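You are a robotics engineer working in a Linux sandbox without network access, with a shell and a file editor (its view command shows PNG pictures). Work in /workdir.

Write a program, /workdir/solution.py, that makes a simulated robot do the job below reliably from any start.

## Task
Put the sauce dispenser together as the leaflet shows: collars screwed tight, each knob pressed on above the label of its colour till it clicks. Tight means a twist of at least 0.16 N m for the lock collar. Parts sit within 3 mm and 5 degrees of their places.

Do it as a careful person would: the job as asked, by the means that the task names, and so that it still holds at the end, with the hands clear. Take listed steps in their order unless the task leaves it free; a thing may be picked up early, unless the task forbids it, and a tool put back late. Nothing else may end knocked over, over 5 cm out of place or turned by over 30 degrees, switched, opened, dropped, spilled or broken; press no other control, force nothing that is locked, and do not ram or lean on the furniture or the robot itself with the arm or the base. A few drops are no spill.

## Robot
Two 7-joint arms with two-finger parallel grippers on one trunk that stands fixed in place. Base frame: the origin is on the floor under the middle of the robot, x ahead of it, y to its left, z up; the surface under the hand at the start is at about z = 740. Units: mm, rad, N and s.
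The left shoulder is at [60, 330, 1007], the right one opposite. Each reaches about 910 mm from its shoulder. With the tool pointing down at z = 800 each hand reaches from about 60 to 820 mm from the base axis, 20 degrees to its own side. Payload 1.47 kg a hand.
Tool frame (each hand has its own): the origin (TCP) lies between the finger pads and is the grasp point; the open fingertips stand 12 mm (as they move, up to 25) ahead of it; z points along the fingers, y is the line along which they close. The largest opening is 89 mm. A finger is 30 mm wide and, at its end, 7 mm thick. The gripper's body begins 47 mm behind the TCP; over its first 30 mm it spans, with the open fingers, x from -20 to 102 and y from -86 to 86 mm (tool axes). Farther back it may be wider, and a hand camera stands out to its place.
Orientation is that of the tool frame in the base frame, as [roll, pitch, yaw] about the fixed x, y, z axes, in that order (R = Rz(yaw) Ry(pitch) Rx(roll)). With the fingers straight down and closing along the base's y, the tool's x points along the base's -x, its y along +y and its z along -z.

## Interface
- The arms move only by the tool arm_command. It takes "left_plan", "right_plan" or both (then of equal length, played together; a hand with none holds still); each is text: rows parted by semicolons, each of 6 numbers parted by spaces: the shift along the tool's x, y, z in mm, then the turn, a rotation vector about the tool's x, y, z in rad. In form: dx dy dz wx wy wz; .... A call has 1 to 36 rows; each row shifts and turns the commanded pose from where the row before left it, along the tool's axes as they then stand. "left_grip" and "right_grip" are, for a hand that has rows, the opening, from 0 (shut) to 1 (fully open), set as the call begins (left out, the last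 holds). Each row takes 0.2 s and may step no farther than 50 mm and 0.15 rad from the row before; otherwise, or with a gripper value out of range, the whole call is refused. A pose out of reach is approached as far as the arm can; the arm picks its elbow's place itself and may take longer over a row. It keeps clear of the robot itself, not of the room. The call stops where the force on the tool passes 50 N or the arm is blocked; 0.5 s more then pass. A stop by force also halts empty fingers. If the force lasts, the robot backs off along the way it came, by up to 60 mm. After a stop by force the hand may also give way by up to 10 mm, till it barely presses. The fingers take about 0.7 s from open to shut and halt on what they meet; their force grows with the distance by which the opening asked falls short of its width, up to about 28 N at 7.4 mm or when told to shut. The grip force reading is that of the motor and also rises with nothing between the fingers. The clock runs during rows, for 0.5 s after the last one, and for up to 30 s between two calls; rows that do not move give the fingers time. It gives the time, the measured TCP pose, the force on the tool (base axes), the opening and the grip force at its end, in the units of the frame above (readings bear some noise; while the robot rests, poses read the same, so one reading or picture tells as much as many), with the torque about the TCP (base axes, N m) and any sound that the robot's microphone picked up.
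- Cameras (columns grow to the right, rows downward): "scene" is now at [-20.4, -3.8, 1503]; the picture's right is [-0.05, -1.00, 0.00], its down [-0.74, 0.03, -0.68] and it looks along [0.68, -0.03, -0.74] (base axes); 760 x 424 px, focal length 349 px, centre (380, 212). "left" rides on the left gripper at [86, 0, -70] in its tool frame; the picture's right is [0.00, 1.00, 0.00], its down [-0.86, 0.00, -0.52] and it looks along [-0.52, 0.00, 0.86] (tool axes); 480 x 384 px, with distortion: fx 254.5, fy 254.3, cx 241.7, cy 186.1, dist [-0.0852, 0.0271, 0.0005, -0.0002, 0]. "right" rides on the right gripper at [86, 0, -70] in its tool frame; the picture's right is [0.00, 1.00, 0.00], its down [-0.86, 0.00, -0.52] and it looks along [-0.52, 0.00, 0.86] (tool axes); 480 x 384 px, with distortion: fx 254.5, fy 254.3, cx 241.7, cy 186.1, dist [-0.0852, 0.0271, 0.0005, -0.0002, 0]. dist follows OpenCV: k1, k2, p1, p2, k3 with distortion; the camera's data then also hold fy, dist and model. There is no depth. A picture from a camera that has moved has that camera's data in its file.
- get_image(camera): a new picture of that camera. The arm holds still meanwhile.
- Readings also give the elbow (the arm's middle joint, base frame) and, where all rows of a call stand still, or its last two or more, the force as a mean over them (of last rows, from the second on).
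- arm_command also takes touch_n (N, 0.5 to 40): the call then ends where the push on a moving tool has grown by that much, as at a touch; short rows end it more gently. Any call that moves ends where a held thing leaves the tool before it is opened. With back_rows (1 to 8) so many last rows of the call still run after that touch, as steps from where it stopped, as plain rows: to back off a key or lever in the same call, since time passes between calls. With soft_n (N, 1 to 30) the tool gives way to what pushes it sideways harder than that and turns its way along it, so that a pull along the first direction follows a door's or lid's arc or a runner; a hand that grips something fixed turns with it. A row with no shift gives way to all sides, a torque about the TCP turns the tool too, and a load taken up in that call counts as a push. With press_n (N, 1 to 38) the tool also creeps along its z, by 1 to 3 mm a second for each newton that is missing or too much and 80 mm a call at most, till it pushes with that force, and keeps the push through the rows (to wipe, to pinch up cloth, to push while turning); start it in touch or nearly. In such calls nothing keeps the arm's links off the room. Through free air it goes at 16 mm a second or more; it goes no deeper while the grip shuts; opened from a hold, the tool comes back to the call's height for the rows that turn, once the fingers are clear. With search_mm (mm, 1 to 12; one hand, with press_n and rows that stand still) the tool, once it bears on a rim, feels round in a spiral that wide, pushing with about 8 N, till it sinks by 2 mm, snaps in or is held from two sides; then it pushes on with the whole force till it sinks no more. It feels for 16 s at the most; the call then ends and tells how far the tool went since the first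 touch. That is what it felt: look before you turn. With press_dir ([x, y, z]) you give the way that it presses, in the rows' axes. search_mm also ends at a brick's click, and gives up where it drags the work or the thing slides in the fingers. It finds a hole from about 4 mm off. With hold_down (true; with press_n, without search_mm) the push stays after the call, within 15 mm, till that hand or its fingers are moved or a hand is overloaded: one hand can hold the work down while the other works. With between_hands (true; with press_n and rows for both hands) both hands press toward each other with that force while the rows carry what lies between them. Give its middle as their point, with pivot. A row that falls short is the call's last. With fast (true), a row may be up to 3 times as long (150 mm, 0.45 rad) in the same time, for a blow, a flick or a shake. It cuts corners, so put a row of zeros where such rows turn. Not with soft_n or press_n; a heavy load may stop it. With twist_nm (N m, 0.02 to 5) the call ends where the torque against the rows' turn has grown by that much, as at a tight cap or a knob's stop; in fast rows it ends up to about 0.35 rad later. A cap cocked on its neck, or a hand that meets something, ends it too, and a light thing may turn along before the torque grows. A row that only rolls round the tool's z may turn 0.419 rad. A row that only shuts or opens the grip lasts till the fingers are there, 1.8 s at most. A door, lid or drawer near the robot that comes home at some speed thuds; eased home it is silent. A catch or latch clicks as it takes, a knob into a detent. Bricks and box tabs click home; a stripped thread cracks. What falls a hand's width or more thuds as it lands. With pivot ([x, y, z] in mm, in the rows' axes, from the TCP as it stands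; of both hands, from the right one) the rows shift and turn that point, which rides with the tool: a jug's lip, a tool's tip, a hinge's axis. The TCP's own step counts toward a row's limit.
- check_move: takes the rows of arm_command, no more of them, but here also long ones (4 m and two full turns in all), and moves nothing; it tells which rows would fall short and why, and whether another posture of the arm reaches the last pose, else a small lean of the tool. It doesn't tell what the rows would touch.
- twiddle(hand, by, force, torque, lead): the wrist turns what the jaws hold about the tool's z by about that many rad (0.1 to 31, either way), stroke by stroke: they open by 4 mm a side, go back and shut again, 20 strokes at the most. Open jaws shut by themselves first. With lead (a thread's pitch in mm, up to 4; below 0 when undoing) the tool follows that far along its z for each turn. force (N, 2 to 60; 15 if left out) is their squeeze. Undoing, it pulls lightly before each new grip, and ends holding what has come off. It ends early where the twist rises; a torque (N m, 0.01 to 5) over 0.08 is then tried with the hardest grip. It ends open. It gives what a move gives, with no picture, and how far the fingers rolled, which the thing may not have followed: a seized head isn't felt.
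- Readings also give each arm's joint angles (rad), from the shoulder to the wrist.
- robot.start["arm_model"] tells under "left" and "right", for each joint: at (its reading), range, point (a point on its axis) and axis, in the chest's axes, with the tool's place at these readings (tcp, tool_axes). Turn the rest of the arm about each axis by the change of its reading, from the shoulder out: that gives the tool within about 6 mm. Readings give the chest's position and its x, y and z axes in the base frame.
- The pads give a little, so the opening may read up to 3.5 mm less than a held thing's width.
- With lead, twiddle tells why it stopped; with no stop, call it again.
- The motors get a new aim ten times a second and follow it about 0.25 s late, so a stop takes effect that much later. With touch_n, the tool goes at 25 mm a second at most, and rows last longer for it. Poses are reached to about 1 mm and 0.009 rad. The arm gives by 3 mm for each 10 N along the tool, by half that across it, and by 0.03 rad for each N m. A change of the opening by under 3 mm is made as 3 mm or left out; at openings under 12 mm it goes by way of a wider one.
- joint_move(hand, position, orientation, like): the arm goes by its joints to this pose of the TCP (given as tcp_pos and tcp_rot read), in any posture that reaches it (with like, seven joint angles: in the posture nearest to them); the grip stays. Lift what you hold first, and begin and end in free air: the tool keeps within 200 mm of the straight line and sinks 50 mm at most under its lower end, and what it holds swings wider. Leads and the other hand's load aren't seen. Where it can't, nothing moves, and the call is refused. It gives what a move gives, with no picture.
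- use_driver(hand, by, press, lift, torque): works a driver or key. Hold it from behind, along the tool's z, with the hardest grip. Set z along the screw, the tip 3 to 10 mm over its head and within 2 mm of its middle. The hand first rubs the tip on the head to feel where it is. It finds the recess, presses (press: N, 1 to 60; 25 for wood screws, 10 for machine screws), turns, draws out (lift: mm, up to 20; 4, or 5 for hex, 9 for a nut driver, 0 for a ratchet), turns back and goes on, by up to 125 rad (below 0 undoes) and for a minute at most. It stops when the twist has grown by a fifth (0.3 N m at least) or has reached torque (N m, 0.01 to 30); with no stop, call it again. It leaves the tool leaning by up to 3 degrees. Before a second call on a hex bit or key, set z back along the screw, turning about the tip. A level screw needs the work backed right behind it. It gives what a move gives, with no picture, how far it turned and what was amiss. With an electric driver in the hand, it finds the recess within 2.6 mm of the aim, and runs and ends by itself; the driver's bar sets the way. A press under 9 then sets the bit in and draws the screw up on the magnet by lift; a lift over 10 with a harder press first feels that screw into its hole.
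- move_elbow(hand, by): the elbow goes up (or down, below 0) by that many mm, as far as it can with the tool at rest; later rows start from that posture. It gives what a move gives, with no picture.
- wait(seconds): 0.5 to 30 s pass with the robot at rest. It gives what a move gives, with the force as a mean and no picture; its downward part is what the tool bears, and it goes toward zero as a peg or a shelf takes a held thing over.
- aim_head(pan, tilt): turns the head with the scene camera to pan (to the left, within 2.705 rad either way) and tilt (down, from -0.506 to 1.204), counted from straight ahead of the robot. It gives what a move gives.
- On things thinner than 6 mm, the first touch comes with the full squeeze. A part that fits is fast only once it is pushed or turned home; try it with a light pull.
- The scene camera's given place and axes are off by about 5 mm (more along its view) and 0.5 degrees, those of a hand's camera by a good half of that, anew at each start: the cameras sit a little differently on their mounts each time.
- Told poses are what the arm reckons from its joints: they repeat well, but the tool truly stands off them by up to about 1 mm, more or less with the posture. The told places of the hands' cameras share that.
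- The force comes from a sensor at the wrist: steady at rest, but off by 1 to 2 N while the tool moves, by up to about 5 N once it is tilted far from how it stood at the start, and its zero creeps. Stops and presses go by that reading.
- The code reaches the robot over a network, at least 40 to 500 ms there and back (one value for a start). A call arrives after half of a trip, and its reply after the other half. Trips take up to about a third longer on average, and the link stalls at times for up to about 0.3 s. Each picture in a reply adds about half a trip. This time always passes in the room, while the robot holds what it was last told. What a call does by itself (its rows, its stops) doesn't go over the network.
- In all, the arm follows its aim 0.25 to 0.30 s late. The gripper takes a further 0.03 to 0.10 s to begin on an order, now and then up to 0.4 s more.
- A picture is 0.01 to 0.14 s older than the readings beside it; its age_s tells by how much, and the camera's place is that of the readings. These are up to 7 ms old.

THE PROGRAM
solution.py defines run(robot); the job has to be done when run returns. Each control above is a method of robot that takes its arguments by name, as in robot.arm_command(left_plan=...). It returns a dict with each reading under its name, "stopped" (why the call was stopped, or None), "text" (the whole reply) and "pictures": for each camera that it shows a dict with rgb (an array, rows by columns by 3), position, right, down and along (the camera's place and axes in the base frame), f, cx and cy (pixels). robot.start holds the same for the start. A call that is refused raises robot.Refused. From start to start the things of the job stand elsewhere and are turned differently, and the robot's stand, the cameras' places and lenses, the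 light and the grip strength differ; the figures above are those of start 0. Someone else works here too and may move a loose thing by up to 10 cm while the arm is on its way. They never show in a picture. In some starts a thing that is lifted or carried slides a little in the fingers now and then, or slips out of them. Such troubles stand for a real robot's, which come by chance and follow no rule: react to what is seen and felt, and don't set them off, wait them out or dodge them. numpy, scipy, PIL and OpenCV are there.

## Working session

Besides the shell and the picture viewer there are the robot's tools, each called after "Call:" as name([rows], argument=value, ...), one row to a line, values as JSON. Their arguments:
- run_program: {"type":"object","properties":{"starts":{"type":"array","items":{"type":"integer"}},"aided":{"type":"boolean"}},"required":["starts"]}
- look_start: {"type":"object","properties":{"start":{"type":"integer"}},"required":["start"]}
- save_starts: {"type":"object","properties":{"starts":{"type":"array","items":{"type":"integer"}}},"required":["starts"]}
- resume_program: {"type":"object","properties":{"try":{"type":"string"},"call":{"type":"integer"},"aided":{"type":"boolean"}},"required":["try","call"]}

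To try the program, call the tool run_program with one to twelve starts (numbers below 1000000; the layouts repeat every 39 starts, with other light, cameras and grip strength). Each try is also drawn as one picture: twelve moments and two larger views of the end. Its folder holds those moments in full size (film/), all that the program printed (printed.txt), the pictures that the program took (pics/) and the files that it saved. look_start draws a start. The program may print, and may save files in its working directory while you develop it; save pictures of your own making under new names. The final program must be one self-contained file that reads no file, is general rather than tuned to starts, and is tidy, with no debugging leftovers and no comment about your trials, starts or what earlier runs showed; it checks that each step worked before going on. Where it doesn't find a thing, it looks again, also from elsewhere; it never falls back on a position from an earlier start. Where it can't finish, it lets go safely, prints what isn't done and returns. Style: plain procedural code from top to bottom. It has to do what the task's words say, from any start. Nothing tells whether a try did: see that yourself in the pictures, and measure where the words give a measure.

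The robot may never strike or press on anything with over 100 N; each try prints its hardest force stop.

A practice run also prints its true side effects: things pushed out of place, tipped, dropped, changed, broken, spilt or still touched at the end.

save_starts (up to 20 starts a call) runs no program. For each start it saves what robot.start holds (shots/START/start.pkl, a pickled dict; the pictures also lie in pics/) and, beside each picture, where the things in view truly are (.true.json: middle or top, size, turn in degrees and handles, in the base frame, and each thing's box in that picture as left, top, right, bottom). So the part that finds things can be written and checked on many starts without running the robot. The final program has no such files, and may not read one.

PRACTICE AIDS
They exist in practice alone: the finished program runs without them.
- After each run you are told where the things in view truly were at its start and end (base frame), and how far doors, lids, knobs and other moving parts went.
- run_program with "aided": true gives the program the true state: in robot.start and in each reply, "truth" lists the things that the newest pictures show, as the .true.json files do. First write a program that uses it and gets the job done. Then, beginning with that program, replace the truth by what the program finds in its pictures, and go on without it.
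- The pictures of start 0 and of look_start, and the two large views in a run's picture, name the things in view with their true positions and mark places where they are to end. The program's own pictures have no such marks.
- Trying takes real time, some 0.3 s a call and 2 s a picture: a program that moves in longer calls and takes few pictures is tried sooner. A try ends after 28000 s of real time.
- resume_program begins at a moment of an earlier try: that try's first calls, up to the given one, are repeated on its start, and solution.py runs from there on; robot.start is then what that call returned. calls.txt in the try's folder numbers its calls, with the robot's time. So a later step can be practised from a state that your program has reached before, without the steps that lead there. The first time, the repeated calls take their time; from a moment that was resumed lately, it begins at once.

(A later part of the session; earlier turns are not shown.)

Call:
run_program(starts=[165,166,167,168,169,170,171,172,173,174,175,176], aided=true)

```text
start 165: the program ran to its end; ended at 753 s after 369 calls; force stops 0; side effects: pump ball0 on the floor; picture: runs/034_start165/film.png
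truly, at the start (base frame, mm): sauce dispenser middle [570.0, 21.0, 784.0], turned -93.0 degrees; spout lid middle [661.0, 318.0, 777.0], turned -90.0 degrees; pump barrel middle [509.0, 199.0, 799.0], turned -39.0 degrees; valve ball middle [449.0, 326.0, 748.0], turned 75.0 degrees; pump spring middle [565.0, 200.0, 764.0], turned -90.0 degrees; pump plunger middle [635.0, 205.0, 791.0], turned -90.0 degrees; spout lid middle [661.0, -278.0, 777.0], turned -90.0 degrees; pump barrel middle [674.0, -154.0, 799.0], turned 54.0 degrees; valve ball middle [439.0, -291.0, 748.0], turned -89.0 degrees; pump spring middle [468.0, -179.0, 760.0], turned -87.0 degrees; pump plunger middle [589.0, -158.0, 791.0], turned 77.0 degrees; lock collar middle [560.0, 290.0, 752.0], turned -90.0 degrees; red pump knob middle [458.0, 271.0, 751.0], turned -59.0 degrees; lock collar middle [560.0, -250.0, 752.0], turned -90.0 degrees; yellow pump knob middle [503.0, -321.0, 755.0], turned 53.0 degrees; second pump tray middle [620.0, -235.0, 753.0], turned -90.0 degrees
truly, at the end (base frame, mm): sauce dispenser middle [570.0, 21.0, 784.0], turned -93.0 degrees; spout lid middle [558.0, 82.0, 854.0], turned -93.0 degrees; pump barrel middle [375.0, 276.0, 759.0], turned 95.0 degrees; pump spring middle [565.0, 200.0, 764.0], turned -90.0 degrees; pump plunger middle [635.0, 205.0, 791.0], turned -90.0 degrees; spout lid middle [552.0, -36.0, 854.0], turned -93.0 degrees; pump barrel middle [567.0, -36.0, 812.0], turned 87.0 degrees; valve ball middle [439.0, -291.0, 748.0], turned -89.0 degrees; pump spring middle [468.0, -179.0, 760.0], turned -87.0 degrees; pump plunger middle [589.0, -158.0, 791.0], turned 77.0 degrees; lock collar middle [560.0, 290.0, 752.0], turned -90.0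 degrees; red pump knob middle [458.0, 271.0, 751.0], turned -59.0 degrees; lock collar middle [560.0, -250.0, 752.0], turned -90.0 degrees; yellow pump knob middle [503.0, -321.0, 755.0], turned 53.0 degrees; red napkin middle [573.0, -495.0, 765.0], its own corners [[520.0, -403.0, 746.0], [520.0, -548.0, 747.0], [600.0, -587.0, 789.0], [634.0, -407.0, 746.0]], 35% lying open; teal t-shirt middle [708.0, 509.0, 788.0], its own corners (two of the hem, then the upper outer ends) [[716.0, 415.0, 748.0], [689.0, 519.0, 746.0], [837.0, 428.0, 756.0], [648.0, 440.0, 745.0]], the middle of its top edge [740.0, 619.0, 749.0], 12% lying open
red pump: the barrel slipped out of the fingers
red pump: the way is out of reach
red pump: the way is out of reach
red pump: the way is out of reach
red pump: the way is out of reach
red pump: the way is out of reach
red pump: the way is out of reach
red pump: the way is out of reach
red pump: the way is out of reach
red pump: the way is out of reach
Stopped: the barrel of the red pump could not be fitted
Not done: barrel (left hand), ball (left hand), ball (right hand), spring (left hand), spring (right hand), plunger (left hand), plunger (right hand), collar (left hand), collar (right hand), knob (left hand), knob (right hand)
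done 3 of 14, 369 calls, sim 753 s, real 1377 s

start 166: the program ran to its end; ended at 1019 s after 653 calls; force stops 0; side effects: none; picture: runs/034_start166/film.png
truly, at the start (base frame, mm): sauce dispenser middle [605.0, -147.0, 784.0], turned 1.0 degrees; spout lid middle [711.0, 168.0, 777.0], turned -90.0 degrees; pump barrel middle [760.0, 55.0, 799.0], turned -90.0 degrees; valve ball middle [540.0, 223.0, 752.0], turned -103.0 degrees; pump spring middle [549.0, 34.0, 764.0], turned 172.0 degrees; pump plunger middle [685.0, 55.0, 791.0], turned -90.0 degrees; spout lid middle [711.0, -428.0, 777.0], turned -90.0 degrees; pump barrel middle [760.0, -315.0, 799.0], turned -90.0 degrees; valve ball middle [558.0, -396.0, 752.0], turned -18.0 degrees; pump spring middle [567.0, -291.0, 764.0], turned -122.0 degrees; pump plunger middle [705.0, -337.0, 791.0], turned -67.0 degrees; lock collar middle [610.0, 198.0, 752.0], turned -17.0 degrees; red pump knob middle [474.0, 185.0, 751.0], turned -1.0 degrees; lock collar middle [610.0, -400.0, 752.0], turned -90.0 degrees; yellow pump knob middle [488.0, -372.0, 751.0], turned 114.0 degrees; first pump tray middle [670.0, 124.0, 753.0], turned -90.0 degrees
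truly, at the end (base frame, mm): sauce dispenser middle [582.0, -120.0, 784.0], turned 0.0 degrees; spout lid middle [521.0, -134.0, 854.0], turned -2.0 degrees; pump barrel middle [522.0, -119.0, 812.0], turned 178.0 degrees; pump plunger middle [522.0, -120.0, 874.0], turned -110.0 degrees; spout lid middle [641.0, -134.0, 854.0], turned -2.0 degrees; pump barrel middle [642.0, -121.0, 812.0], turned -2.0 degrees; pump plunger middle [642.0, -121.0, 874.0], turned -35.0 degrees; lock collar middle [522.0, -119.0, 864.0], turned -6.0 degrees; red pump knob middle [522.0, -120.0, 924.0], turned -31.0 degrees; lock collar middle [642.0, -121.0, 864.0], turned 139.0 degrees; yellow pump knob middle [642.0, -121.0, 924.0], turned 143.0 degrees; teal t-shirt middle [758.0, 359.0, 788.0], its own corners (two of the hem, then the upper outer ends) [[766.0, 265.0, 748.0], [739.0, 369.0, 746.0], [887.0, 278.0, 756.0], [698.0, 290.0, 745.0]], the middle of its top edge [790.0, 469.0, 749.0], 12% lying open; second pump tray middle [670.0, -385.0, 753.0], turned -90.0 degrees; red napkin middle [623.0, -645.0, 765.0], its own corners [[570.0, -553.0, 746.0], [570.0, -698.0, 747.0], [649.0, -737.0, 789.0], [684.0, -557.0, 746.0]], 35% lying open; cane basket middle [595.0, -628.0, 760.0], turned -90.0 degrees; laundry basket middle [780.0, 367.0, 782.0], turned -90.0 degrees
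red pump: the lid is not seen in its place
yellow pump: the ball slipped out of the fingers
yellow pump: the plunger slipped out of the fingers
red pump: the collar slipped out of the fingers
The dispenser is assembled.
done 14 of 14, 653 calls, sim 1019 s, real 1816 s

start 167: the program ran to its end; ended at 936 s after 595 calls; force stops 0; side effects: none; picture: runs/034_start167/film.png
truly, at the start (base frame, mm): sauce dispenser middle [635.0, -30.0, 784.0], turned -90.0 degrees; spout lid middle [711.0, 268.0, 777.0], turned -90.0 degrees; pump barrel middle [623.0, 135.0, 799.0], turned -134.0 degrees; valve ball middle [497.0, 319.0, 748.0], turned 2.0 degrees; pump spring middle [554.0, 148.0, 764.0], turned 140.0 degrees; pump plunger middle [685.0, 155.0, 791.0], turned -90.0 degrees; spout lid middle [711.0, -328.0, 777.0], turned -90.0 degrees; pump barrel middle [642.0, -195.0, 799.0], turned 153.0 degrees; valve ball middle [505.0, -325.0, 748.0], turned -104.0 degrees; pump spring middle [547.0, -207.0, 764.0], turned 110.0 degrees; pump plunger middle [707.0, -239.0, 791.0], turned -57.0 degrees; lock collar middle [502.0, 264.0, 748.0], turned 107.0 degrees; red pump knob middle [547.0, 361.0, 751.0], turned -42.0 degrees; lock collar middle [488.0, -375.0, 748.0], turned 156.0 degrees; yellow pump knob middle [490.0, -279.0, 751.0], turned 71.0 degrees; first pump tray middle [670.0, 225.0, 753.0], turned -90.0 degrees
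truly, at the end (base frame, mm): sauce dispenser middle [635.0, -30.0, 784.0], turned -90.0 degrees; spout lid middle [621.0, 30.0, 854.0], turned -91.0 degrees; pump barrel middle [637.0, 30.0, 812.0], turned -91.0 degrees; pump plunger middle [637.0, 29.0, 874.0], turned -106.0 degrees; spout lid middle [622.0, -89.0, 854.0], turned -91.0 degrees; pump barrel middle [636.0, -89.0, 812.0], turned 180.0 degrees; pump plunger middle [637.0, -89.0, 874.0], turned -45.0 degrees; lock collar middle [637.0, 30.0, 864.0], turned 9.0 degrees; red pump knob middle [637.0, 29.0, 924.0], turned 17.0 degrees; lock collar middle [636.0, -89.0, 864.0], turned 11.0 degrees; yellow pump knob middle [637.0, -89.0, 924.0], turned 86.0 degrees; red napkin middle [623.0, -545.0, 765.0], its own corners [[570.0, -453.0, 746.0], [570.0, -598.0, 747.0], [650.0, -637.0, 789.0], [684.0, -457.0, 746.0]], 35% lying open; cane basket middle [595.0, -528.0, 760.0], turned -90.0 degrees; teal t-shirt middle [758.0, 459.0, 788.0], its own corners (two of the hem, then the upper outer ends) [[766.0, 365.0, 748.0], [739.0, 469.0, 746.0], [887.0, 378.0, 756.0], [698.0, 390.0, 745.0]], the middle of its top edge [790.0, 569.0, 749.0], 12% lying open; laundry basket middle [780.0, 467.0, 782.0], turned -90.0 degrees; second pump tray middle [670.0, -285.0, 753.0], turned -90.0 degrees
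yellow pump: the lid slipped out of the fingers
red pump: the barrel slipped out of the fingers
yellow pump: the collar slipped out of the fingers
The dispenser is assembled.
done 14 of 14, 595 calls, sim 936 s, real 1682 s

start 168: the program ran to its end; ended at 1063 s after 637 calls; force stops 0; side effects: none; picture: runs/034_start168/film.png
truly, at the start (base frame, mm): sauce dispenser middle [620.0, 22.0, 784.0], turned -17.0 degrees; spout lid middle [711.0, 318.0, 777.0], turned -90.0 degrees; pump barrel middle [760.0, 205.0, 799.0], turned -90.0 degrees; valve ball middle [569.0, 283.0, 752.0], turned -7.0 degrees; pump spring middle [705.0, 182.0, 764.0], turned 78.0 degrees; pump plunger middle [659.0, 186.0, 791.0], turned -33.0 degrees; spout lid middle [711.0, -278.0, 777.0], turned -90.0 degrees; pump barrel middle [760.0, -165.0, 799.0], turned -90.0 degrees; valve ball middle [546.0, -258.0, 752.0], turned -141.0 degrees; pump spring middle [550.0, -166.0, 764.0], turned 18.0 degrees; pump plunger middle [653.0, -173.0, 791.0], turned 1.0 degrees; lock collar middle [480.0, 288.0, 748.0], turned 68.0 degrees; red pump knob middle [489.0, 363.0, 751.0], turned 150.0 degrees; lock collar middle [490.0, -318.0, 748.0], turned 16.0 degrees; yellow pump knob middle [485.0, -249.0, 751.0], turned 19.0 degrees; first pump tray middle [670.0, 275.0, 753.0], turned -90.0 degrees
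truly, at the end (base frame, mm): sauce dispenser middle [579.0, 7.0, 784.0], turned -17.0 degrees; spout lid middle [517.0, 10.0, 854.0], turned -18.0 degrees; pump barrel middle [522.0, 22.0, 812.0], turned -108.0 degrees; pump plunger middle [523.0, 22.0, 874.0], turned -52.0 degrees; spout lid middle [632.0, -24.0, 854.0], turned -18.0 degrees; pump barrel middle [636.0, -11.0, 812.0], turned -18.0 degrees; pump plunger middle [637.0, -11.0, 874.0], turned 14.0 degrees; lock collar middle [522.0, 22.0, 864.0], turned 96.0 degrees; red pump knob middle [523.0, 22.0, 924.0], turned 118.0 degrees; lock collar middle [636.0, -11.0, 864.0], turned -157.0 degrees; yellow pump knob middle [637.0, -11.0, 924.0], turned 33.0 degrees; red napkin middle [623.0, -495.0, 765.0], its own corners [[570.0, -403.0, 746.0], [570.0, -548.0, 747.0], [650.0, -587.0, 789.0], [684.0, -407.0, 746.0]], 35% lying open; cane basket middle [595.0, -478.0, 760.0], turned -90.0 degrees; teal t-shirt middle [758.0, 509.0, 788.0], its own corners (two of the hem, then the upper outer ends) [[766.0, 415.0, 748.0], [739.0, 519.0, 746.0], [887.0, 428.0, 756.0], [698.0, 440.0, 745.0]], the middle of its top edge [790.0, 619.0, 749.0], 12% lying open; laundry basket middle [780.0, 517.0, 782.0], turned -90.0 degrees; first pump tray middle [670.0, 275.0, 753.0], turned -90.0 degrees
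yellow pump: the lid slipped out of the fingers
yellow pump: the spring slipped out of the fingers
red pump: the collar slipped out of the fingers
The dispenser is assembled.
done 14 of 14, 637 calls, sim 1063 s, real 1718 s

start 169: the program ran to its end; ended at 913 s after 593 calls; force stops 0; side effects: none; picture: runs/034_start169/film.png
truly, at the start (base frame, mm): sauce dispenser middle [568.0, -86.0, 784.0], turned -31.0 degrees; spout lid middle [711.0, 218.0, 777.0], turned -90.0 degrees; pump barrel middle [760.0, 105.0, 799.0], turned -90.0 degrees; valve ball middle [573.0, 243.0, 752.0], turned 110.0 degrees; pump spring middle [615.0, 100.0, 764.0], turned -90.0 degrees; pump plunger middle [685.0, 105.0, 791.0], turned -90.0 degrees; spout lid middle [711.0, -378.0, 777.0], turned -90.0 degrees; pump barrel middle [760.0, -265.0, 799.0], turned -90.0 degrees; valve ball middle [572.0, -405.0, 752.0], turned 46.0 degrees; pump spring middle [550.0, -249.0, 764.0], turned -76.0 degrees; pump plunger middle [685.0, -265.0, 791.0], turned -90.0 degrees; lock collar middle [610.0, 190.0, 752.0], turned -90.0 degrees; red pump knob middle [576.0, 337.0, 751.0], turned -171.0 degrees; lock collar middle [610.0, -350.0, 752.0], turned -90.0 degrees; yellow pump knob middle [512.0, -342.0, 751.0], turned -39.0 degrees; first pump tray middle [670.0, 175.0, 753.0], turned -90.0 degrees
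truly, at the end (base frame, mm): sauce dispenser middle [568.0, -86.0, 784.0], turned -31.0 degrees; spout lid middle [509.0, -67.0, 854.0], turned -32.0 degrees; pump barrel middle [516.0, -56.0, 812.0], turned -122.0 degrees; pump plunger middle [516.0, -56.0, 874.0], turned -151.0 degrees; spout lid middle [612.0, -128.0, 854.0], turned -31.0 degrees; pump barrel middle [619.0, -116.0, 812.0], turned -31.0 degrees; pump plunger middle [620.0, -116.0, 874.0], turned -77.0 degrees; lock collar middle [516.0, -56.0, 864.0], turned -67.0 degrees; red pump knob middle [516.0, -56.0, 924.0], turned -51.0 degrees; lock collar middle [619.0, -116.0, 864.0], turned -176.0 degrees; yellow pump knob middle [620.0, -116.0, 924.0], turned -76.0 degrees; red napkin middle [623.0, -595.0, 765.0], its own corners [[570.0, -503.0, 746.0], [570.0, -648.0, 747.0], [650.0, -687.0, 789.0], [684.0, -507.0, 746.0]], 35% lying open; cane basket middle [595.0, -578.0, 760.0], turned -90.0 degrees; teal t-shirt middle [758.0, 409.0, 788.0], its own corners (two of the hem, then the upper outer ends) [[766.0, 315.0, 748.0], [739.0, 419.0, 746.0], [887.0, 328.0, 756.0], [698.0, 340.0, 745.0]], the middle of its top edge [790.0, 519.0, 749.0], 12% lying open; second pump tray middle [670.0, -335.0, 753.0], turned -90.0 degrees; laundry basket middle [780.0, 417.0, 782.0], turned -90.0 degrees
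yellow pump: the ball slipped out of the fingers
red pump: the plunger slipped out of the fingers
yellow pump: the knob slipped out of the fingers
The dispenser is assembled.
done 14 of 14, 593 calls, sim 913 s, real 1653 s

start 170: the program ran to its end; ended at 1063 s after 633 calls; force stops 0; side effects: none; picture: runs/034_start170/film.png
truly, at the start (base frame, mm): sauce dispenser middle [583.0, -49.0, 784.0], turned 164.0 degrees; spout lid middle [661.0, 268.0, 777.0], turned -90.0 degrees; pump barrel middle [710.0, 155.0, 799.0], turned -90.0 degrees; valve ball middle [428.0, 270.0, 748.0], turned -152.0 degrees; pump spring middle [516.0, 102.0, 760.0], turned -36.0 degrees; pump plunger middle [599.0, 164.0, 791.0], turned -145.0 degrees; spout lid middle [661.0, -328.0, 777.0], turned -90.0 degrees; pump barrel middle [710.0, -215.0, 799.0], turned -90.0 degrees; valve ball middle [470.0, -329.0, 748.0], turned 60.0 degrees; pump spring middle [534.0, -213.0, 764.0], turned -41.0 degrees; pump plunger middle [592.0, -198.0, 791.0], turned 36.0 degrees; lock collar middle [534.0, 310.0, 752.0], turned -7.0 degrees; red pump knob middle [496.0, 412.0, 751.0], turned -19.0 degrees; lock collar middle [560.0, -300.0, 752.0], turned -90.0 degrees; yellow pump knob middle [460.0, -257.0, 751.0], turned 149.0 degrees; first pump tray middle [620.0, 225.0, 753.0], turned -90.0 degrees
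truly, at the end (base frame, mm): sauce dispenser middle [540.0, -26.0, 784.0], turned 163.0 degrees; spout lid middle [602.0, -31.0, 854.0], turned 162.0 degrees; pump barrel middle [598.0, -44.0, 812.0], turned 162.0 degrees; pump plunger middle [599.0, -45.0, 874.0], turned -164.0 degrees; spout lid middle [488.0, 5.0, 854.0], turned 162.0 degrees; pump barrel middle [484.0, -7.0, 812.0], turned -18.0 degrees; pump plunger middle [484.0, -7.0, 874.0], turned 63.0 degrees; lock collar middle [598.0, -44.0, 864.0], turned -172.0 degrees; red pump knob middle [599.0, -45.0, 924.0], turned -6.0 degrees; lock collar middle [484.0, -7.0, 864.0], turned 82.0 degrees; yellow pump knob middle [484.0, -7.0, 924.0], turned -167.0 degrees; teal t-shirt middle [708.0, 459.0, 788.0], its own corners (two of the hem, then the upper outer ends) [[716.0, 365.0, 748.0], [689.0, 469.0, 746.0], [837.0, 378.0, 756.0], [648.0, 390.0, 745.0]], the middle of its top edge [740.0, 569.0, 749.0], 12% lying open; red napkin middle [573.0, -545.0, 765.0], its own corners [[520.0, -453.0, 746.0], [520.0, -598.0, 747.0], [600.0, -637.0, 789.0], [634.0, -457.0, 746.0]], 35% lying open; cane basket middle [545.0, -528.0, 760.0], turned -90.0 degrees; laundry basket middle [730.0, 467.0, 782.0], turned -90.0 degrees; second pump tray middle [620.0, -285.0, 753.0], turned -90.0 degrees
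yellow pump: the ball slipped out of the fingers
red pump: the spring slipped out of the fingers
red pump: the way is out of reach
red pump: the way is out of reach
red pump: the way is out of reach
red pump: the spring slipped out of the fingers
red pump: the collar slipped out of the fingers
The dispenser is assembled.
done 14 of 14, 633 calls, sim 1063 s, real 1709 s

start 171: the program ran to its end; ended at 839 s after 536 calls; force stops 0; side effects: none; picture: runs/034_start171/film.png
truly, at the start (base frame, mm): sauce dispenser middle [582.0, -64.0, 784.0], turned 12.0 degrees; spout lid middle [711.0, 218.0, 777.0], turned -90.0 degrees; pump barrel middle [566.0, 93.0, 799.0], turned 100.0 degrees; valve ball middle [453.0, 236.0, 748.0], turned 124.0 degrees; pump spring middle [700.0, 131.0, 764.0], turned -30.0 degrees; pump plunger middle [658.0, 132.0, 791.0], turned 178.0 degrees; spout lid middle [711.0, -378.0, 777.0], turned -90.0 degrees; pump barrel middle [760.0, -265.0, 799.0], turned -90.0 degrees; valve ball middle [588.0, -346.0, 752.0], turned -30.0 degrees; pump spring middle [580.0, -253.0, 764.0], turned 134.0 degrees; pump plunger middle [650.0, -251.0, 791.0], turned 47.0 degrees; lock collar middle [565.0, 341.0, 748.0], turned -108.0 degrees; red pump knob middle [553.0, 244.0, 755.0], turned 144.0 degrees; lock collar middle [491.0, -309.0, 748.0], turned -63.0 degrees; yellow pump knob middle [498.0, -387.0, 751.0], turned -45.0 degrees; second pump tray middle [670.0, -335.0, 753.0], turned -90.0 degrees
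truly, at the end (base frame, mm): sauce dispenser middle [582.0, -64.0, 784.0], turned 12.0 degrees; spout lid middle [527.0, -91.0, 854.0], turned 11.0 degrees; pump barrel middle [525.0, -77.0, 812.0], turned 102.0 degrees; pump plunger middle [525.0, -78.0, 874.0], turned 160.0 degrees; spout lid middle [643.0, -65.0, 854.0], turned 11.0 degrees; pump barrel middle [641.0, -51.0, 812.0], turned 10.0 degrees; pump plunger middle [642.0, -51.0, 874.0], turned 66.0 degrees; lock collar middle [525.0, -77.0, 864.0], turned -79.0 degrees; red pump knob middle [525.0, -78.0, 924.0], turned 96.0 degrees; lock collar middle [641.0, -51.0, 864.0], turned 93.0 degrees; yellow pump knob middle [642.0, -51.0, 924.0], turned -17.0 degrees; red napkin middle [623.0, -595.0, 765.0], its own corners [[570.0, -503.0, 746.0], [570.0, -648.0, 747.0], [650.0, -687.0, 789.0], [684.0, -507.0, 746.0]], 35% lying open; cane basket middle [595.0, -578.0, 760.0], turned -90.0 degrees; teal t-shirt middle [758.0, 409.0, 788.0], its own corners (two of the hem, then the upper outer ends) [[766.0, 315.0, 748.0], [739.0, 419.0, 746.0], [887.0, 328.0, 756.0], [698.0, 340.0, 745.0]], the middle of its top edge [790.0, 519.0, 749.0], 12% lying open; second pump tray middle [670.0, -335.0, 753.0], turned -90.0 degrees; laundry basket middle [780.0, 417.0, 782.0], turned -90.0 degrees
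red pump: the barrel slipped out of the fingers
yellow pump: the ball slipped out of the fingers
red pump: the collar slipped out of the fingers
The dispenser is assembled.
done 14 of 14, 536 calls, sim 839 s, real 1515 s

start 172: the program ran to its end; ended at 336 s after 223 calls; force stops 0; side effects: none; picture: runs/034_start172/film.png
truly, at the start (base frame, mm): sauce dispenser middle [544.0, -135.0, 784.0], turned 170.0 degrees; spout lid middle [665.0, 158.0, 777.0], turned -88.0 degrees; pump barrel middle [718.0, 47.0, 799.0], turned -88.0 degrees; valve ball middle [526.0, 300.0, 748.0], turned -52.0 degrees; pump spring middle [574.0, 37.0, 764.0], turned -88.0 degrees; pump plunger middle [512.0, 58.0, 791.0], turned 138.0 degrees; spout lid middle [670.0, -420.0, 777.0], turned -90.0 degrees; pump barrel middle [718.0, -307.0, 799.0], turned -90.0 degrees; valve ball middle [442.0, -366.0, 748.0], turned 26.0 degrees; pump spring middle [590.0, -326.0, 764.0], turned 101.0 degrees; pump plunger middle [643.0, -307.0, 791.0], turned -90.0 degrees; lock collar middle [566.0, 127.0, 752.0], turned -88.0 degrees; red pump knob middle [419.0, 182.0, 751.0], turned -27.0 degrees; lock collar middle [436.0, -448.0, 748.0], turned -70.0 degrees; yellow pump knob middle [512.0, -449.0, 755.0], turned 3.0 degrees; second pump tray middle [629.0, -377.0, 753.0], turned -90.0 degrees
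truly, at the end (base frame, mm): sauce dispenser middle [490.0, -101.0, 784.0], turned 169.0 degrees; spout lid middle [554.0, -85.0, 858.0], turned 168.0 degrees; pump barrel middle [718.0, 47.0, 799.0], turned -88.0 degrees; pump spring middle [574.0, 37.0, 764.0], turned -88.0 degrees; pump plunger middle [512.0, 58.0, 791.0], turned 138.0 degrees; spout lid middle [670.0, -420.0, 777.0], turned -90.0 degrees; pump barrel middle [718.0, -307.0, 799.0], turned -90.0 degrees; valve ball middle [442.0, -366.0, 748.0], turned 26.0 degrees; pump spring middle [590.0, -326.0, 764.0], turned 101.0 degrees; pump plunger middle [643.0, -307.0, 791.0], turned -90.0 degrees; lock collar middle [566.0, 127.0, 752.0], turned -88.0 degrees; red pump knob middle [419.0, 182.0, 751.0], turned -27.0 degrees; lock collar middle [436.0, -448.0, 748.0], turned -70.0 degrees; yellow pump knob middle [512.0, -449.0, 755.0], turned 3.0 degrees; teal t-shirt middle [707.0, 359.0, 788.0], its own corners (two of the hem, then the upper outer ends) [[716.0, 265.0, 748.0], [689.0, 369.0, 746.0], [836.0, 278.0, 756.0], [648.0, 290.0, 745.0]], the middle of its top edge [740.0, 469.0, 749.0], 12% lying open; second pump tray middle [629.0, -377.0, 753.0], turned -90.0 degrees
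red pump: the lid slipped out of the fingers
red pump: the lid is not where it was
red pump: the lid is not where it was
red pump: the lid is not where it was
red pump: the lid is not where it was
red pump: the lid is not where it was
red pump: the lid is not where it was
red pump: the lid is not where it was
red pump: the lid is not where it was
red pump: the lid is not where it was
Stopped: the lid of the red pump could not be fitted
Not done: lid (left hand), lid (right hand), barrel (left hand), barrel (right hand), ball (left hand), ball (right hand), spring (left hand), spring (right hand), plunger (left hand), plunger (right hand), collar (left hand), collar (right hand), knob (left hand), knob (right hand)
done 0 of 14, 223 calls, sim 336 s, real 446 s

start 173: the program ran to its end; ended at 494 s after 151 calls; force stops 0; side effects: none; picture: runs/034_start173/film.png
truly, at the start (base frame, mm): sauce dispenser middle [629.0, -53.0, 784.0], turned 165.0 degrees; spout lid middle [661.0, 218.0, 777.0], turned -90.0 degrees; pump barrel middle [710.0, 105.0, 799.0], turned -90.0 degrees; valve ball middle [426.0, 238.0, 748.0], turned -90.0 degrees; pump spring middle [560.0, 86.0, 764.0], turned -157.0 degrees; pump plunger middle [635.0, 105.0, 791.0], turned -90.0 degrees; spout lid middle [661.0, -378.0, 777.0], turned -90.0 degrees; pump barrel middle [710.0, -265.0, 799.0], turned -90.0 degrees; valve ball middle [517.0, -335.0, 752.0], turned -91.0 degrees; pump spring middle [594.0, -268.0, 764.0], turned -15.0 degrees; pump plunger middle [635.0, -265.0, 791.0], turned -90.0 degrees; lock collar middle [527.0, 184.0, 752.0], turned -153.0 degrees; red pump knob middle [530.0, 250.0, 755.0], turned -90.0 degrees; lock collar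 middle [560.0, -350.0, 752.0], turned -90.0 degrees; yellow pump knob middle [450.0, -361.0, 751.0], turned 109.0 degrees; second pump tray middle [620.0, -335.0, 753.0], turned -90.0 degrees
truly, at the end (base frame, mm): sauce dispenser middle [534.0, -43.0, 784.0], turned 164.0 degrees; spout lid middle [618.0, 212.0, 777.0], turned -89.0 degrees; pump barrel middle [710.0, 105.0, 799.0], turned -90.0 degrees; pump spring middle [560.0, 86.0, 764.0], turned -157.0 degrees; pump plunger middle [635.0, 105.0, 791.0], turned -90.0 degrees; spout lid middle [661.0, -378.0, 777.0], turned -90.0 degrees; pump barrel middle [710.0, -265.0, 799.0], turned -90.0 degrees; valve ball middle [517.0, -335.0, 752.0], turned -91.0 degrees; pump spring middle [594.0, -268.0, 764.0], turned -15.0 degrees; pump plunger middle [635.0, -265.0, 791.0], turned -90.0 degrees; lock collar middle [527.0, 184.0, 752.0], turned -153.0 degrees; red pump knob middle [530.0, 250.0, 755.0], turned -90.0 degrees; lock collar middle [560.0, -350.0, 752.0], turned -90.0 degrees; yellow pump knob middle [450.0, -361.0, 751.0], turned 109.0 degrees; teal t-shirt middle [708.0, 409.0, 788.0], its own corners (two of the hem, then the upper outer ends) [[716.0, 315.0, 748.0], [689.0, 419.0, 746.0], [837.0, 328.0, 756.0], [648.0, 340.0, 745.0]], the middle of its top edge [740.0, 519.0, 749.0], 12% lying open; red napkin middle [573.0, -595.0, 765.0], its own corners [[520.0, -503.0, 746.0], [520.0, -648.0, 747.0], [600.0, -687.0, 789.0], [634.0, -507.0, 746.0]], 35% lying open
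red pump: the lid slipped out of the fingers
Stopped: the lid of the red pump could not be fitted
Not done: lid (left hand), lid (right hand), barrel (left hand), barrel (right hand), ball (left hand), ball (right hand), spring (left hand), spring (right hand), plunger (left hand), plunger (right hand), collar (left hand), collar (right hand), knob (left hand), knob (right hand)
done 0 of 14, 151 calls, sim 494 s, real 1598 s

start 174: the program ran to its end; ended at 1171 s after 664 calls; force stops 0; side effects: none; picture: runs/034_start174/film.png
truly, at the start (base frame, mm): sauce dispenser middle [697.0, -127.0, 784.0], turned -94.0 degrees; spout lid middle [761.0, 168.0, 777.0], turned -90.0 degrees; pump barrel middle [612.0, 53.0, 799.0], turned -65.0 degrees; valve ball middle [519.0, 145.0, 748.0], turned -73.0 degrees; pump spring middle [760.0, 32.0, 764.0], turned 69.0 degrees; pump plunger middle [714.0, 78.0, 791.0], turned 134.0 degrees; spout lid middle [761.0, -428.0, 777.0], turned -90.0 degrees; pump barrel middle [810.0, -315.0, 799.0], turned -90.0 degrees; valve ball middle [617.0, -398.0, 752.0], turned -106.0 degrees; pump spring middle [665.0, -310.0, 764.0], turned -90.0 degrees; pump plunger middle [623.0, -306.0, 791.0], turned 156.0 degrees; lock collar middle [625.0, 310.0, 748.0], turned -76.0 degrees; red pump knob middle [561.0, 199.0, 751.0], turned -55.0 degrees; lock collar middle [619.0, -451.0, 752.0], turned 43.0 degrees; yellow pump knob middle [536.0, -425.0, 751.0], turned 151.0 degrees; first pump tray middle [720.0, 125.0, 753.0], turned -90.0 degrees
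truly, at the end (base frame, mm): sauce dispenser middle [579.0, -127.0, 784.0], turned -94.0 degrees; spout lid middle [570.0, -66.0, 854.0], turned -95.0 degrees; pump barrel middle [584.0, -68.0, 812.0], turned -95.0 degrees; pump plunger middle [584.0, -68.0, 874.0], turned 8.0 degrees; spout lid middle [562.0, -186.0, 854.0], turned -95.0 degrees; pump barrel middle [577.0, -187.0, 812.0], turned -93.0 degrees; pump plunger middle [577.0, -187.0, 874.0], turned 169.0 degrees; lock collar middle [584.0, -68.0, 864.0], turned 31.0 degrees; red pump knob middle [584.0, -68.0, 924.0], turned -87.0 degrees; lock collar middle [577.0, -187.0, 864.0], turned -44.0 degrees; yellow pump knob middle [577.0, -187.0, 924.0], turned 179.0 degrees; cane basket middle [645.0, -628.0, 760.0], turned -90.0 degrees; red napkin middle [673.0, -645.0, 765.0], its own corners [[620.0, -553.0, 746.0], [620.0, -698.0, 747.0], [699.0, -738.0, 789.0], [734.0, -557.0, 746.0]], 35% lying open; second pump tray middle [720.0, -385.0, 753.0], turned -90.0 degrees; teal t-shirt middle [808.0, 359.0, 788.0], its own corners (two of the hem, then the upper outer ends) [[816.0, 265.0, 748.0], [789.0, 369.0, 746.0], [937.0, 278.0, 756.0], [748.0, 290.0, 745.0]], the middle of its top edge [840.0, 469.0, 749.0], 12% lying open; laundry basket middle [830.0, 367.0, 782.0], turned -90.0 degrees
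red pump: the lid slipped out of the fingers
red pump: the spring slipped out of the fingers
red pump: the plunger slipped out of the fingers
The dispenser is assembled.
done 14 of 14, 664 calls, sim 1171 s, real 1887 s

start 175: the program ran to its end; ended at 955 s after 544 calls; force stops 0; side effects: none; picture: runs/034_start175/film.png
truly, at the start (base frame, mm): sauce dispenser middle [614.0, -29.0, 784.0], turned 99.0 degrees; spout lid middle [661.0, 268.0, 777.0], turned -90.0 degrees; pump barrel middle [710.0, 155.0, 799.0], turned -90.0 degrees; valve ball middle [407.0, 298.0, 748.0], turned 77.0 degrees; pump spring middle [508.0, 134.0, 764.0], turned -176.0 degrees; pump plunger middle [571.0, 144.0, 791.0], turned -98.0 degrees; spout lid middle [661.0, -328.0, 777.0], turned -90.0 degrees; pump barrel middle [710.0, -215.0, 799.0], turned -90.0 degrees; valve ball middle [550.0, -255.0, 752.0], turned -23.0 degrees; pump spring middle [591.0, -194.0, 764.0], turned -111.0 degrees; pump plunger middle [635.0, -215.0, 791.0], turned -90.0 degrees; lock collar middle [472.0, 383.0, 748.0], turned -48.0 degrees; red pump knob middle [527.0, 255.0, 755.0], turned 37.0 degrees; lock collar middle [560.0, -300.0, 752.0], turned -90.0 degrees; yellow pump knob middle [505.0, -317.0, 755.0], turned 13.0 degrees; first pump tray middle [620.0, 225.0, 753.0], turned -90.0 degrees
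truly, at the end (base frame, mm): sauce dispenser middle [544.0, -31.0, 784.0], turned 99.0 degrees; spout lid middle [567.0, -88.0, 854.0], turned 97.0 degrees; pump barrel middle [555.0, -90.0, 812.0], turned -83.0 degrees; pump plunger middle [555.0, -90.0, 874.0], turned -120.0 degrees; spout lid middle [549.0, 31.0, 854.0], turned 97.0 degrees; pump barrel middle [536.0, 29.0, 812.0], turned -83.0 degrees; pump plunger middle [536.0, 28.0, 874.0], turned -74.0 degrees; lock collar middle [555.0, -90.0, 864.0], turned -17.0 degrees; red pump knob middle [555.0, -90.0, 924.0], turned 3.0 degrees; lock collar middle [536.0, 29.0, 864.0], turned -42.0 degrees; yellow pump knob middle [536.0, 28.0, 924.0], turned 51.0 degrees; teal t-shirt middle [708.0, 459.0, 788.0], its own corners (two of the hem, then the upper outer ends) [[716.0, 365.0, 748.0], [689.0, 469.0, 746.0], [837.0, 378.0, 756.0], [648.0, 390.0, 745.0]], the middle of its top edge [740.0, 569.0, 749.0], 12% lying open; red napkin middle [573.0, -545.0, 765.0], its own corners [[520.0, -453.0, 746.0], [520.0, -598.0, 747.0], [600.0, -637.0, 789.0], [634.0, -457.0, 746.0]], 35% lying open; cane basket middle [545.0, -528.0, 760.0], turned -90.0 degrees; laundry basket middle [730.0, 467.0, 782.0], turned -90.0 degrees; second pump tray middle [620.0, -285.0, 753.0], turned -90.0 degrees
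yellow pump: the barrel slipped out of the fingers
red pump: the spring slipped out of the fingers
yellow pump: the plunger slipped out of the fingers
The dispenser is assembled.
done 14 of 14, 544 calls, sim 955 s, real 1618 s

start 176: the program ran to its end; ended at 800 s after 490 calls; force stops 0; side effects: none; picture: runs/034_start176/film.png
truly, at the start (base frame, mm): sauce dispenser middle [679.0, -81.0, 784.0], turned -91.0 degrees; spout lid middle [761.0, 218.0, 777.0], turned -90.0 degrees; pump barrel middle [810.0, 105.0, 799.0], turned -90.0 degrees; valve ball middle [610.0, 253.0, 752.0], turned -141.0 degrees; pump spring middle [611.0, 90.0, 764.0], turned -137.0 degrees; pump plunger middle [729.0, 135.0, 791.0], turned 179.0 degrees; spout lid middle [761.0, -378.0, 777.0], turned -90.0 degrees; pump barrel middle [768.0, -251.0, 799.0], turned 149.0 degrees; valve ball middle [613.0, -342.0, 752.0], turned -19.0 degrees; pump spring middle [665.0, -260.0, 764.0], turned -90.0 degrees; pump plunger middle [605.0, -261.0, 791.0], turned 12.0 degrees; lock collar middle [537.0, 135.0, 748.0], turned -1.0 degrees; red pump knob middle [613.0, 339.0, 751.0], turned 30.0 degrees; lock collar middle [660.0, -350.0, 752.0], turned -90.0 degrees; yellow pump knob middle [558.0, -345.0, 751.0], turned 120.0 degrees; first pump tray middle [720.0, 175.0, 753.0], turned -90.0 degrees
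truly, at the end (base frame, mm): sauce dispenser middle [620.0, -76.0, 784.0], turned -91.0 degrees; spout lid middle [607.0, -15.0, 854.0], turned -92.0 degrees; pump barrel middle [622.0, -16.0, 812.0], turned 178.0 degrees; pump plunger middle [622.0, -16.0, 874.0], turned 168.0 degrees; spout lid middle [606.0, -135.0, 854.0], turned -91.0 degrees; pump barrel middle [621.0, -134.0, 812.0], turned 179.0 degrees; pump plunger middle [621.0, -134.0, 874.0], turned 26.0 degrees; lock collar middle [622.0, -16.0, 864.0], turned -11.0 degrees; red pump knob middle [622.0, -16.0, 924.0], turned 85.0 degrees; lock collar middle [621.0, -134.0, 864.0], turned 98.0 degrees; yellow pump knob middle [621.0, -134.0, 924.0], turned 135.0 degrees; cane basket middle [645.0, -578.0, 760.0], turned -90.0 degrees; red napkin middle [673.0, -595.0, 765.0], its own corners [[620.0, -503.0, 746.0], [620.0, -648.0, 747.0], [700.0, -687.0, 789.0], [734.0, -507.0, 746.0]], 35% lying open; teal t-shirt middle [807.0, 409.0, 788.0], its own corners (two of the hem, then the upper outer ends) [[816.0, 315.0, 748.0], [789.0, 419.0, 746.0], [936.0, 328.0, 756.0], [748.0, 340.0, 745.0]], the middle of its top edge [840.0, 519.0, 749.0], 12% lying open; second pump tray middle [720.0, -335.0, 753.0], turned -90.0 degrees; laundry basket middle [830.0, 417.0, 782.0], turned -90.0 degrees
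red pump: the spring slipped out of the fingers
red pump: the plunger slipped out of the fingers
red pump: the knob slipped out of the fingers
The dispenser is assembled.
done 14 of 14, 490 calls, sim 800 s, real 1403 s
```

```bash
cd /workdir; ls; ls runs | tail -15; wc -l src/*.py; for s in 165 172 173; do echo "=== $s"; wc -l runs/034_start$s/log.txt; cat runs/034_start$s/printed.txt | tail -40; done
```

```text
__pycache__
pics
runs
shots
solution.py
src
start0
tools
033_start162
033_start163
033_start164
034_start165
034_start166
034_start167
034_start168
034_start169
034_start170
034_start171
034_start172
034_start173
034_start174
034_start175
034_start176
    66 src/a_head.py
    89 src/b_geom.py
   110 src/c_models.py
   140 src/d_see.py
   451 src/e_find.py
   319 src/f_move.py
   943 src/g_task.py
  2118 total
=== 165
73 runs/034_start165/log.txt
red pump: the barrel slipped out of the fingers
red pump: the way is out of reach
red pump: the way is out of reach
red pump: the way is out of reach
red pump: the way is out of reach
red pump: the way is out of reach
red pump: the way is out of reach
red pump: the way is out of reach
red pump: the way is out of reach
red pump: the way is out of reach
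Stopped: the barrel of the red pump could not be fitted
Not done: barrel (left hand), ball (left hand), ball (right hand), spring (left hand), spring (right hand), plunger (left hand), plunger (right hand), collar (left hand), collar (right hand), knob (left hand), knob (right hand)
done 3 of 14, 369 calls, sim 753 s, real 1377 s
=== 172
84 runs/034_start172/log.txt
red pump: the lid slipped out of the fingers
red pump: the lid is not where it was
red pump: the lid is not where it was
red pump: the lid is not where it was
red pump: the lid is not where it was
red pump: the lid is not where it was
red pump: the lid is not where it was
red pump: the lid is not where it was
red pump: the lid is not where it was
red pump: the lid is not where it was
Stopped: the lid of the red pump could not be fitted
Not done: lid (left hand), lid (right hand), barrel (left hand), barrel (right hand), ball (left hand), ball (right hand), spring (left hand), spring (right hand), plunger (left hand), plunger (right hand), collar (left hand), collar (right hand), knob (left hand), knob (right hand)
done 0 of 14, 223 calls, sim 336 s, real 446 s
=== 173
25 runs/034_start173/log.txt
red pump: the lid slipped out of the fingers
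Stopped: the lid of the red pump could not be fitted
Not done: lid (left hand), lid (right hand), barrel (left hand), barrel (right hand), ball (left hand), ball (right hand), spring (left hand), spring (right hand), plunger (left hand), plunger (right hand), collar (left hand), collar (right hand), knob (left hand), knob (right hand)
done 0 of 14, 151 calls, sim 494 s, real 1598 s
```

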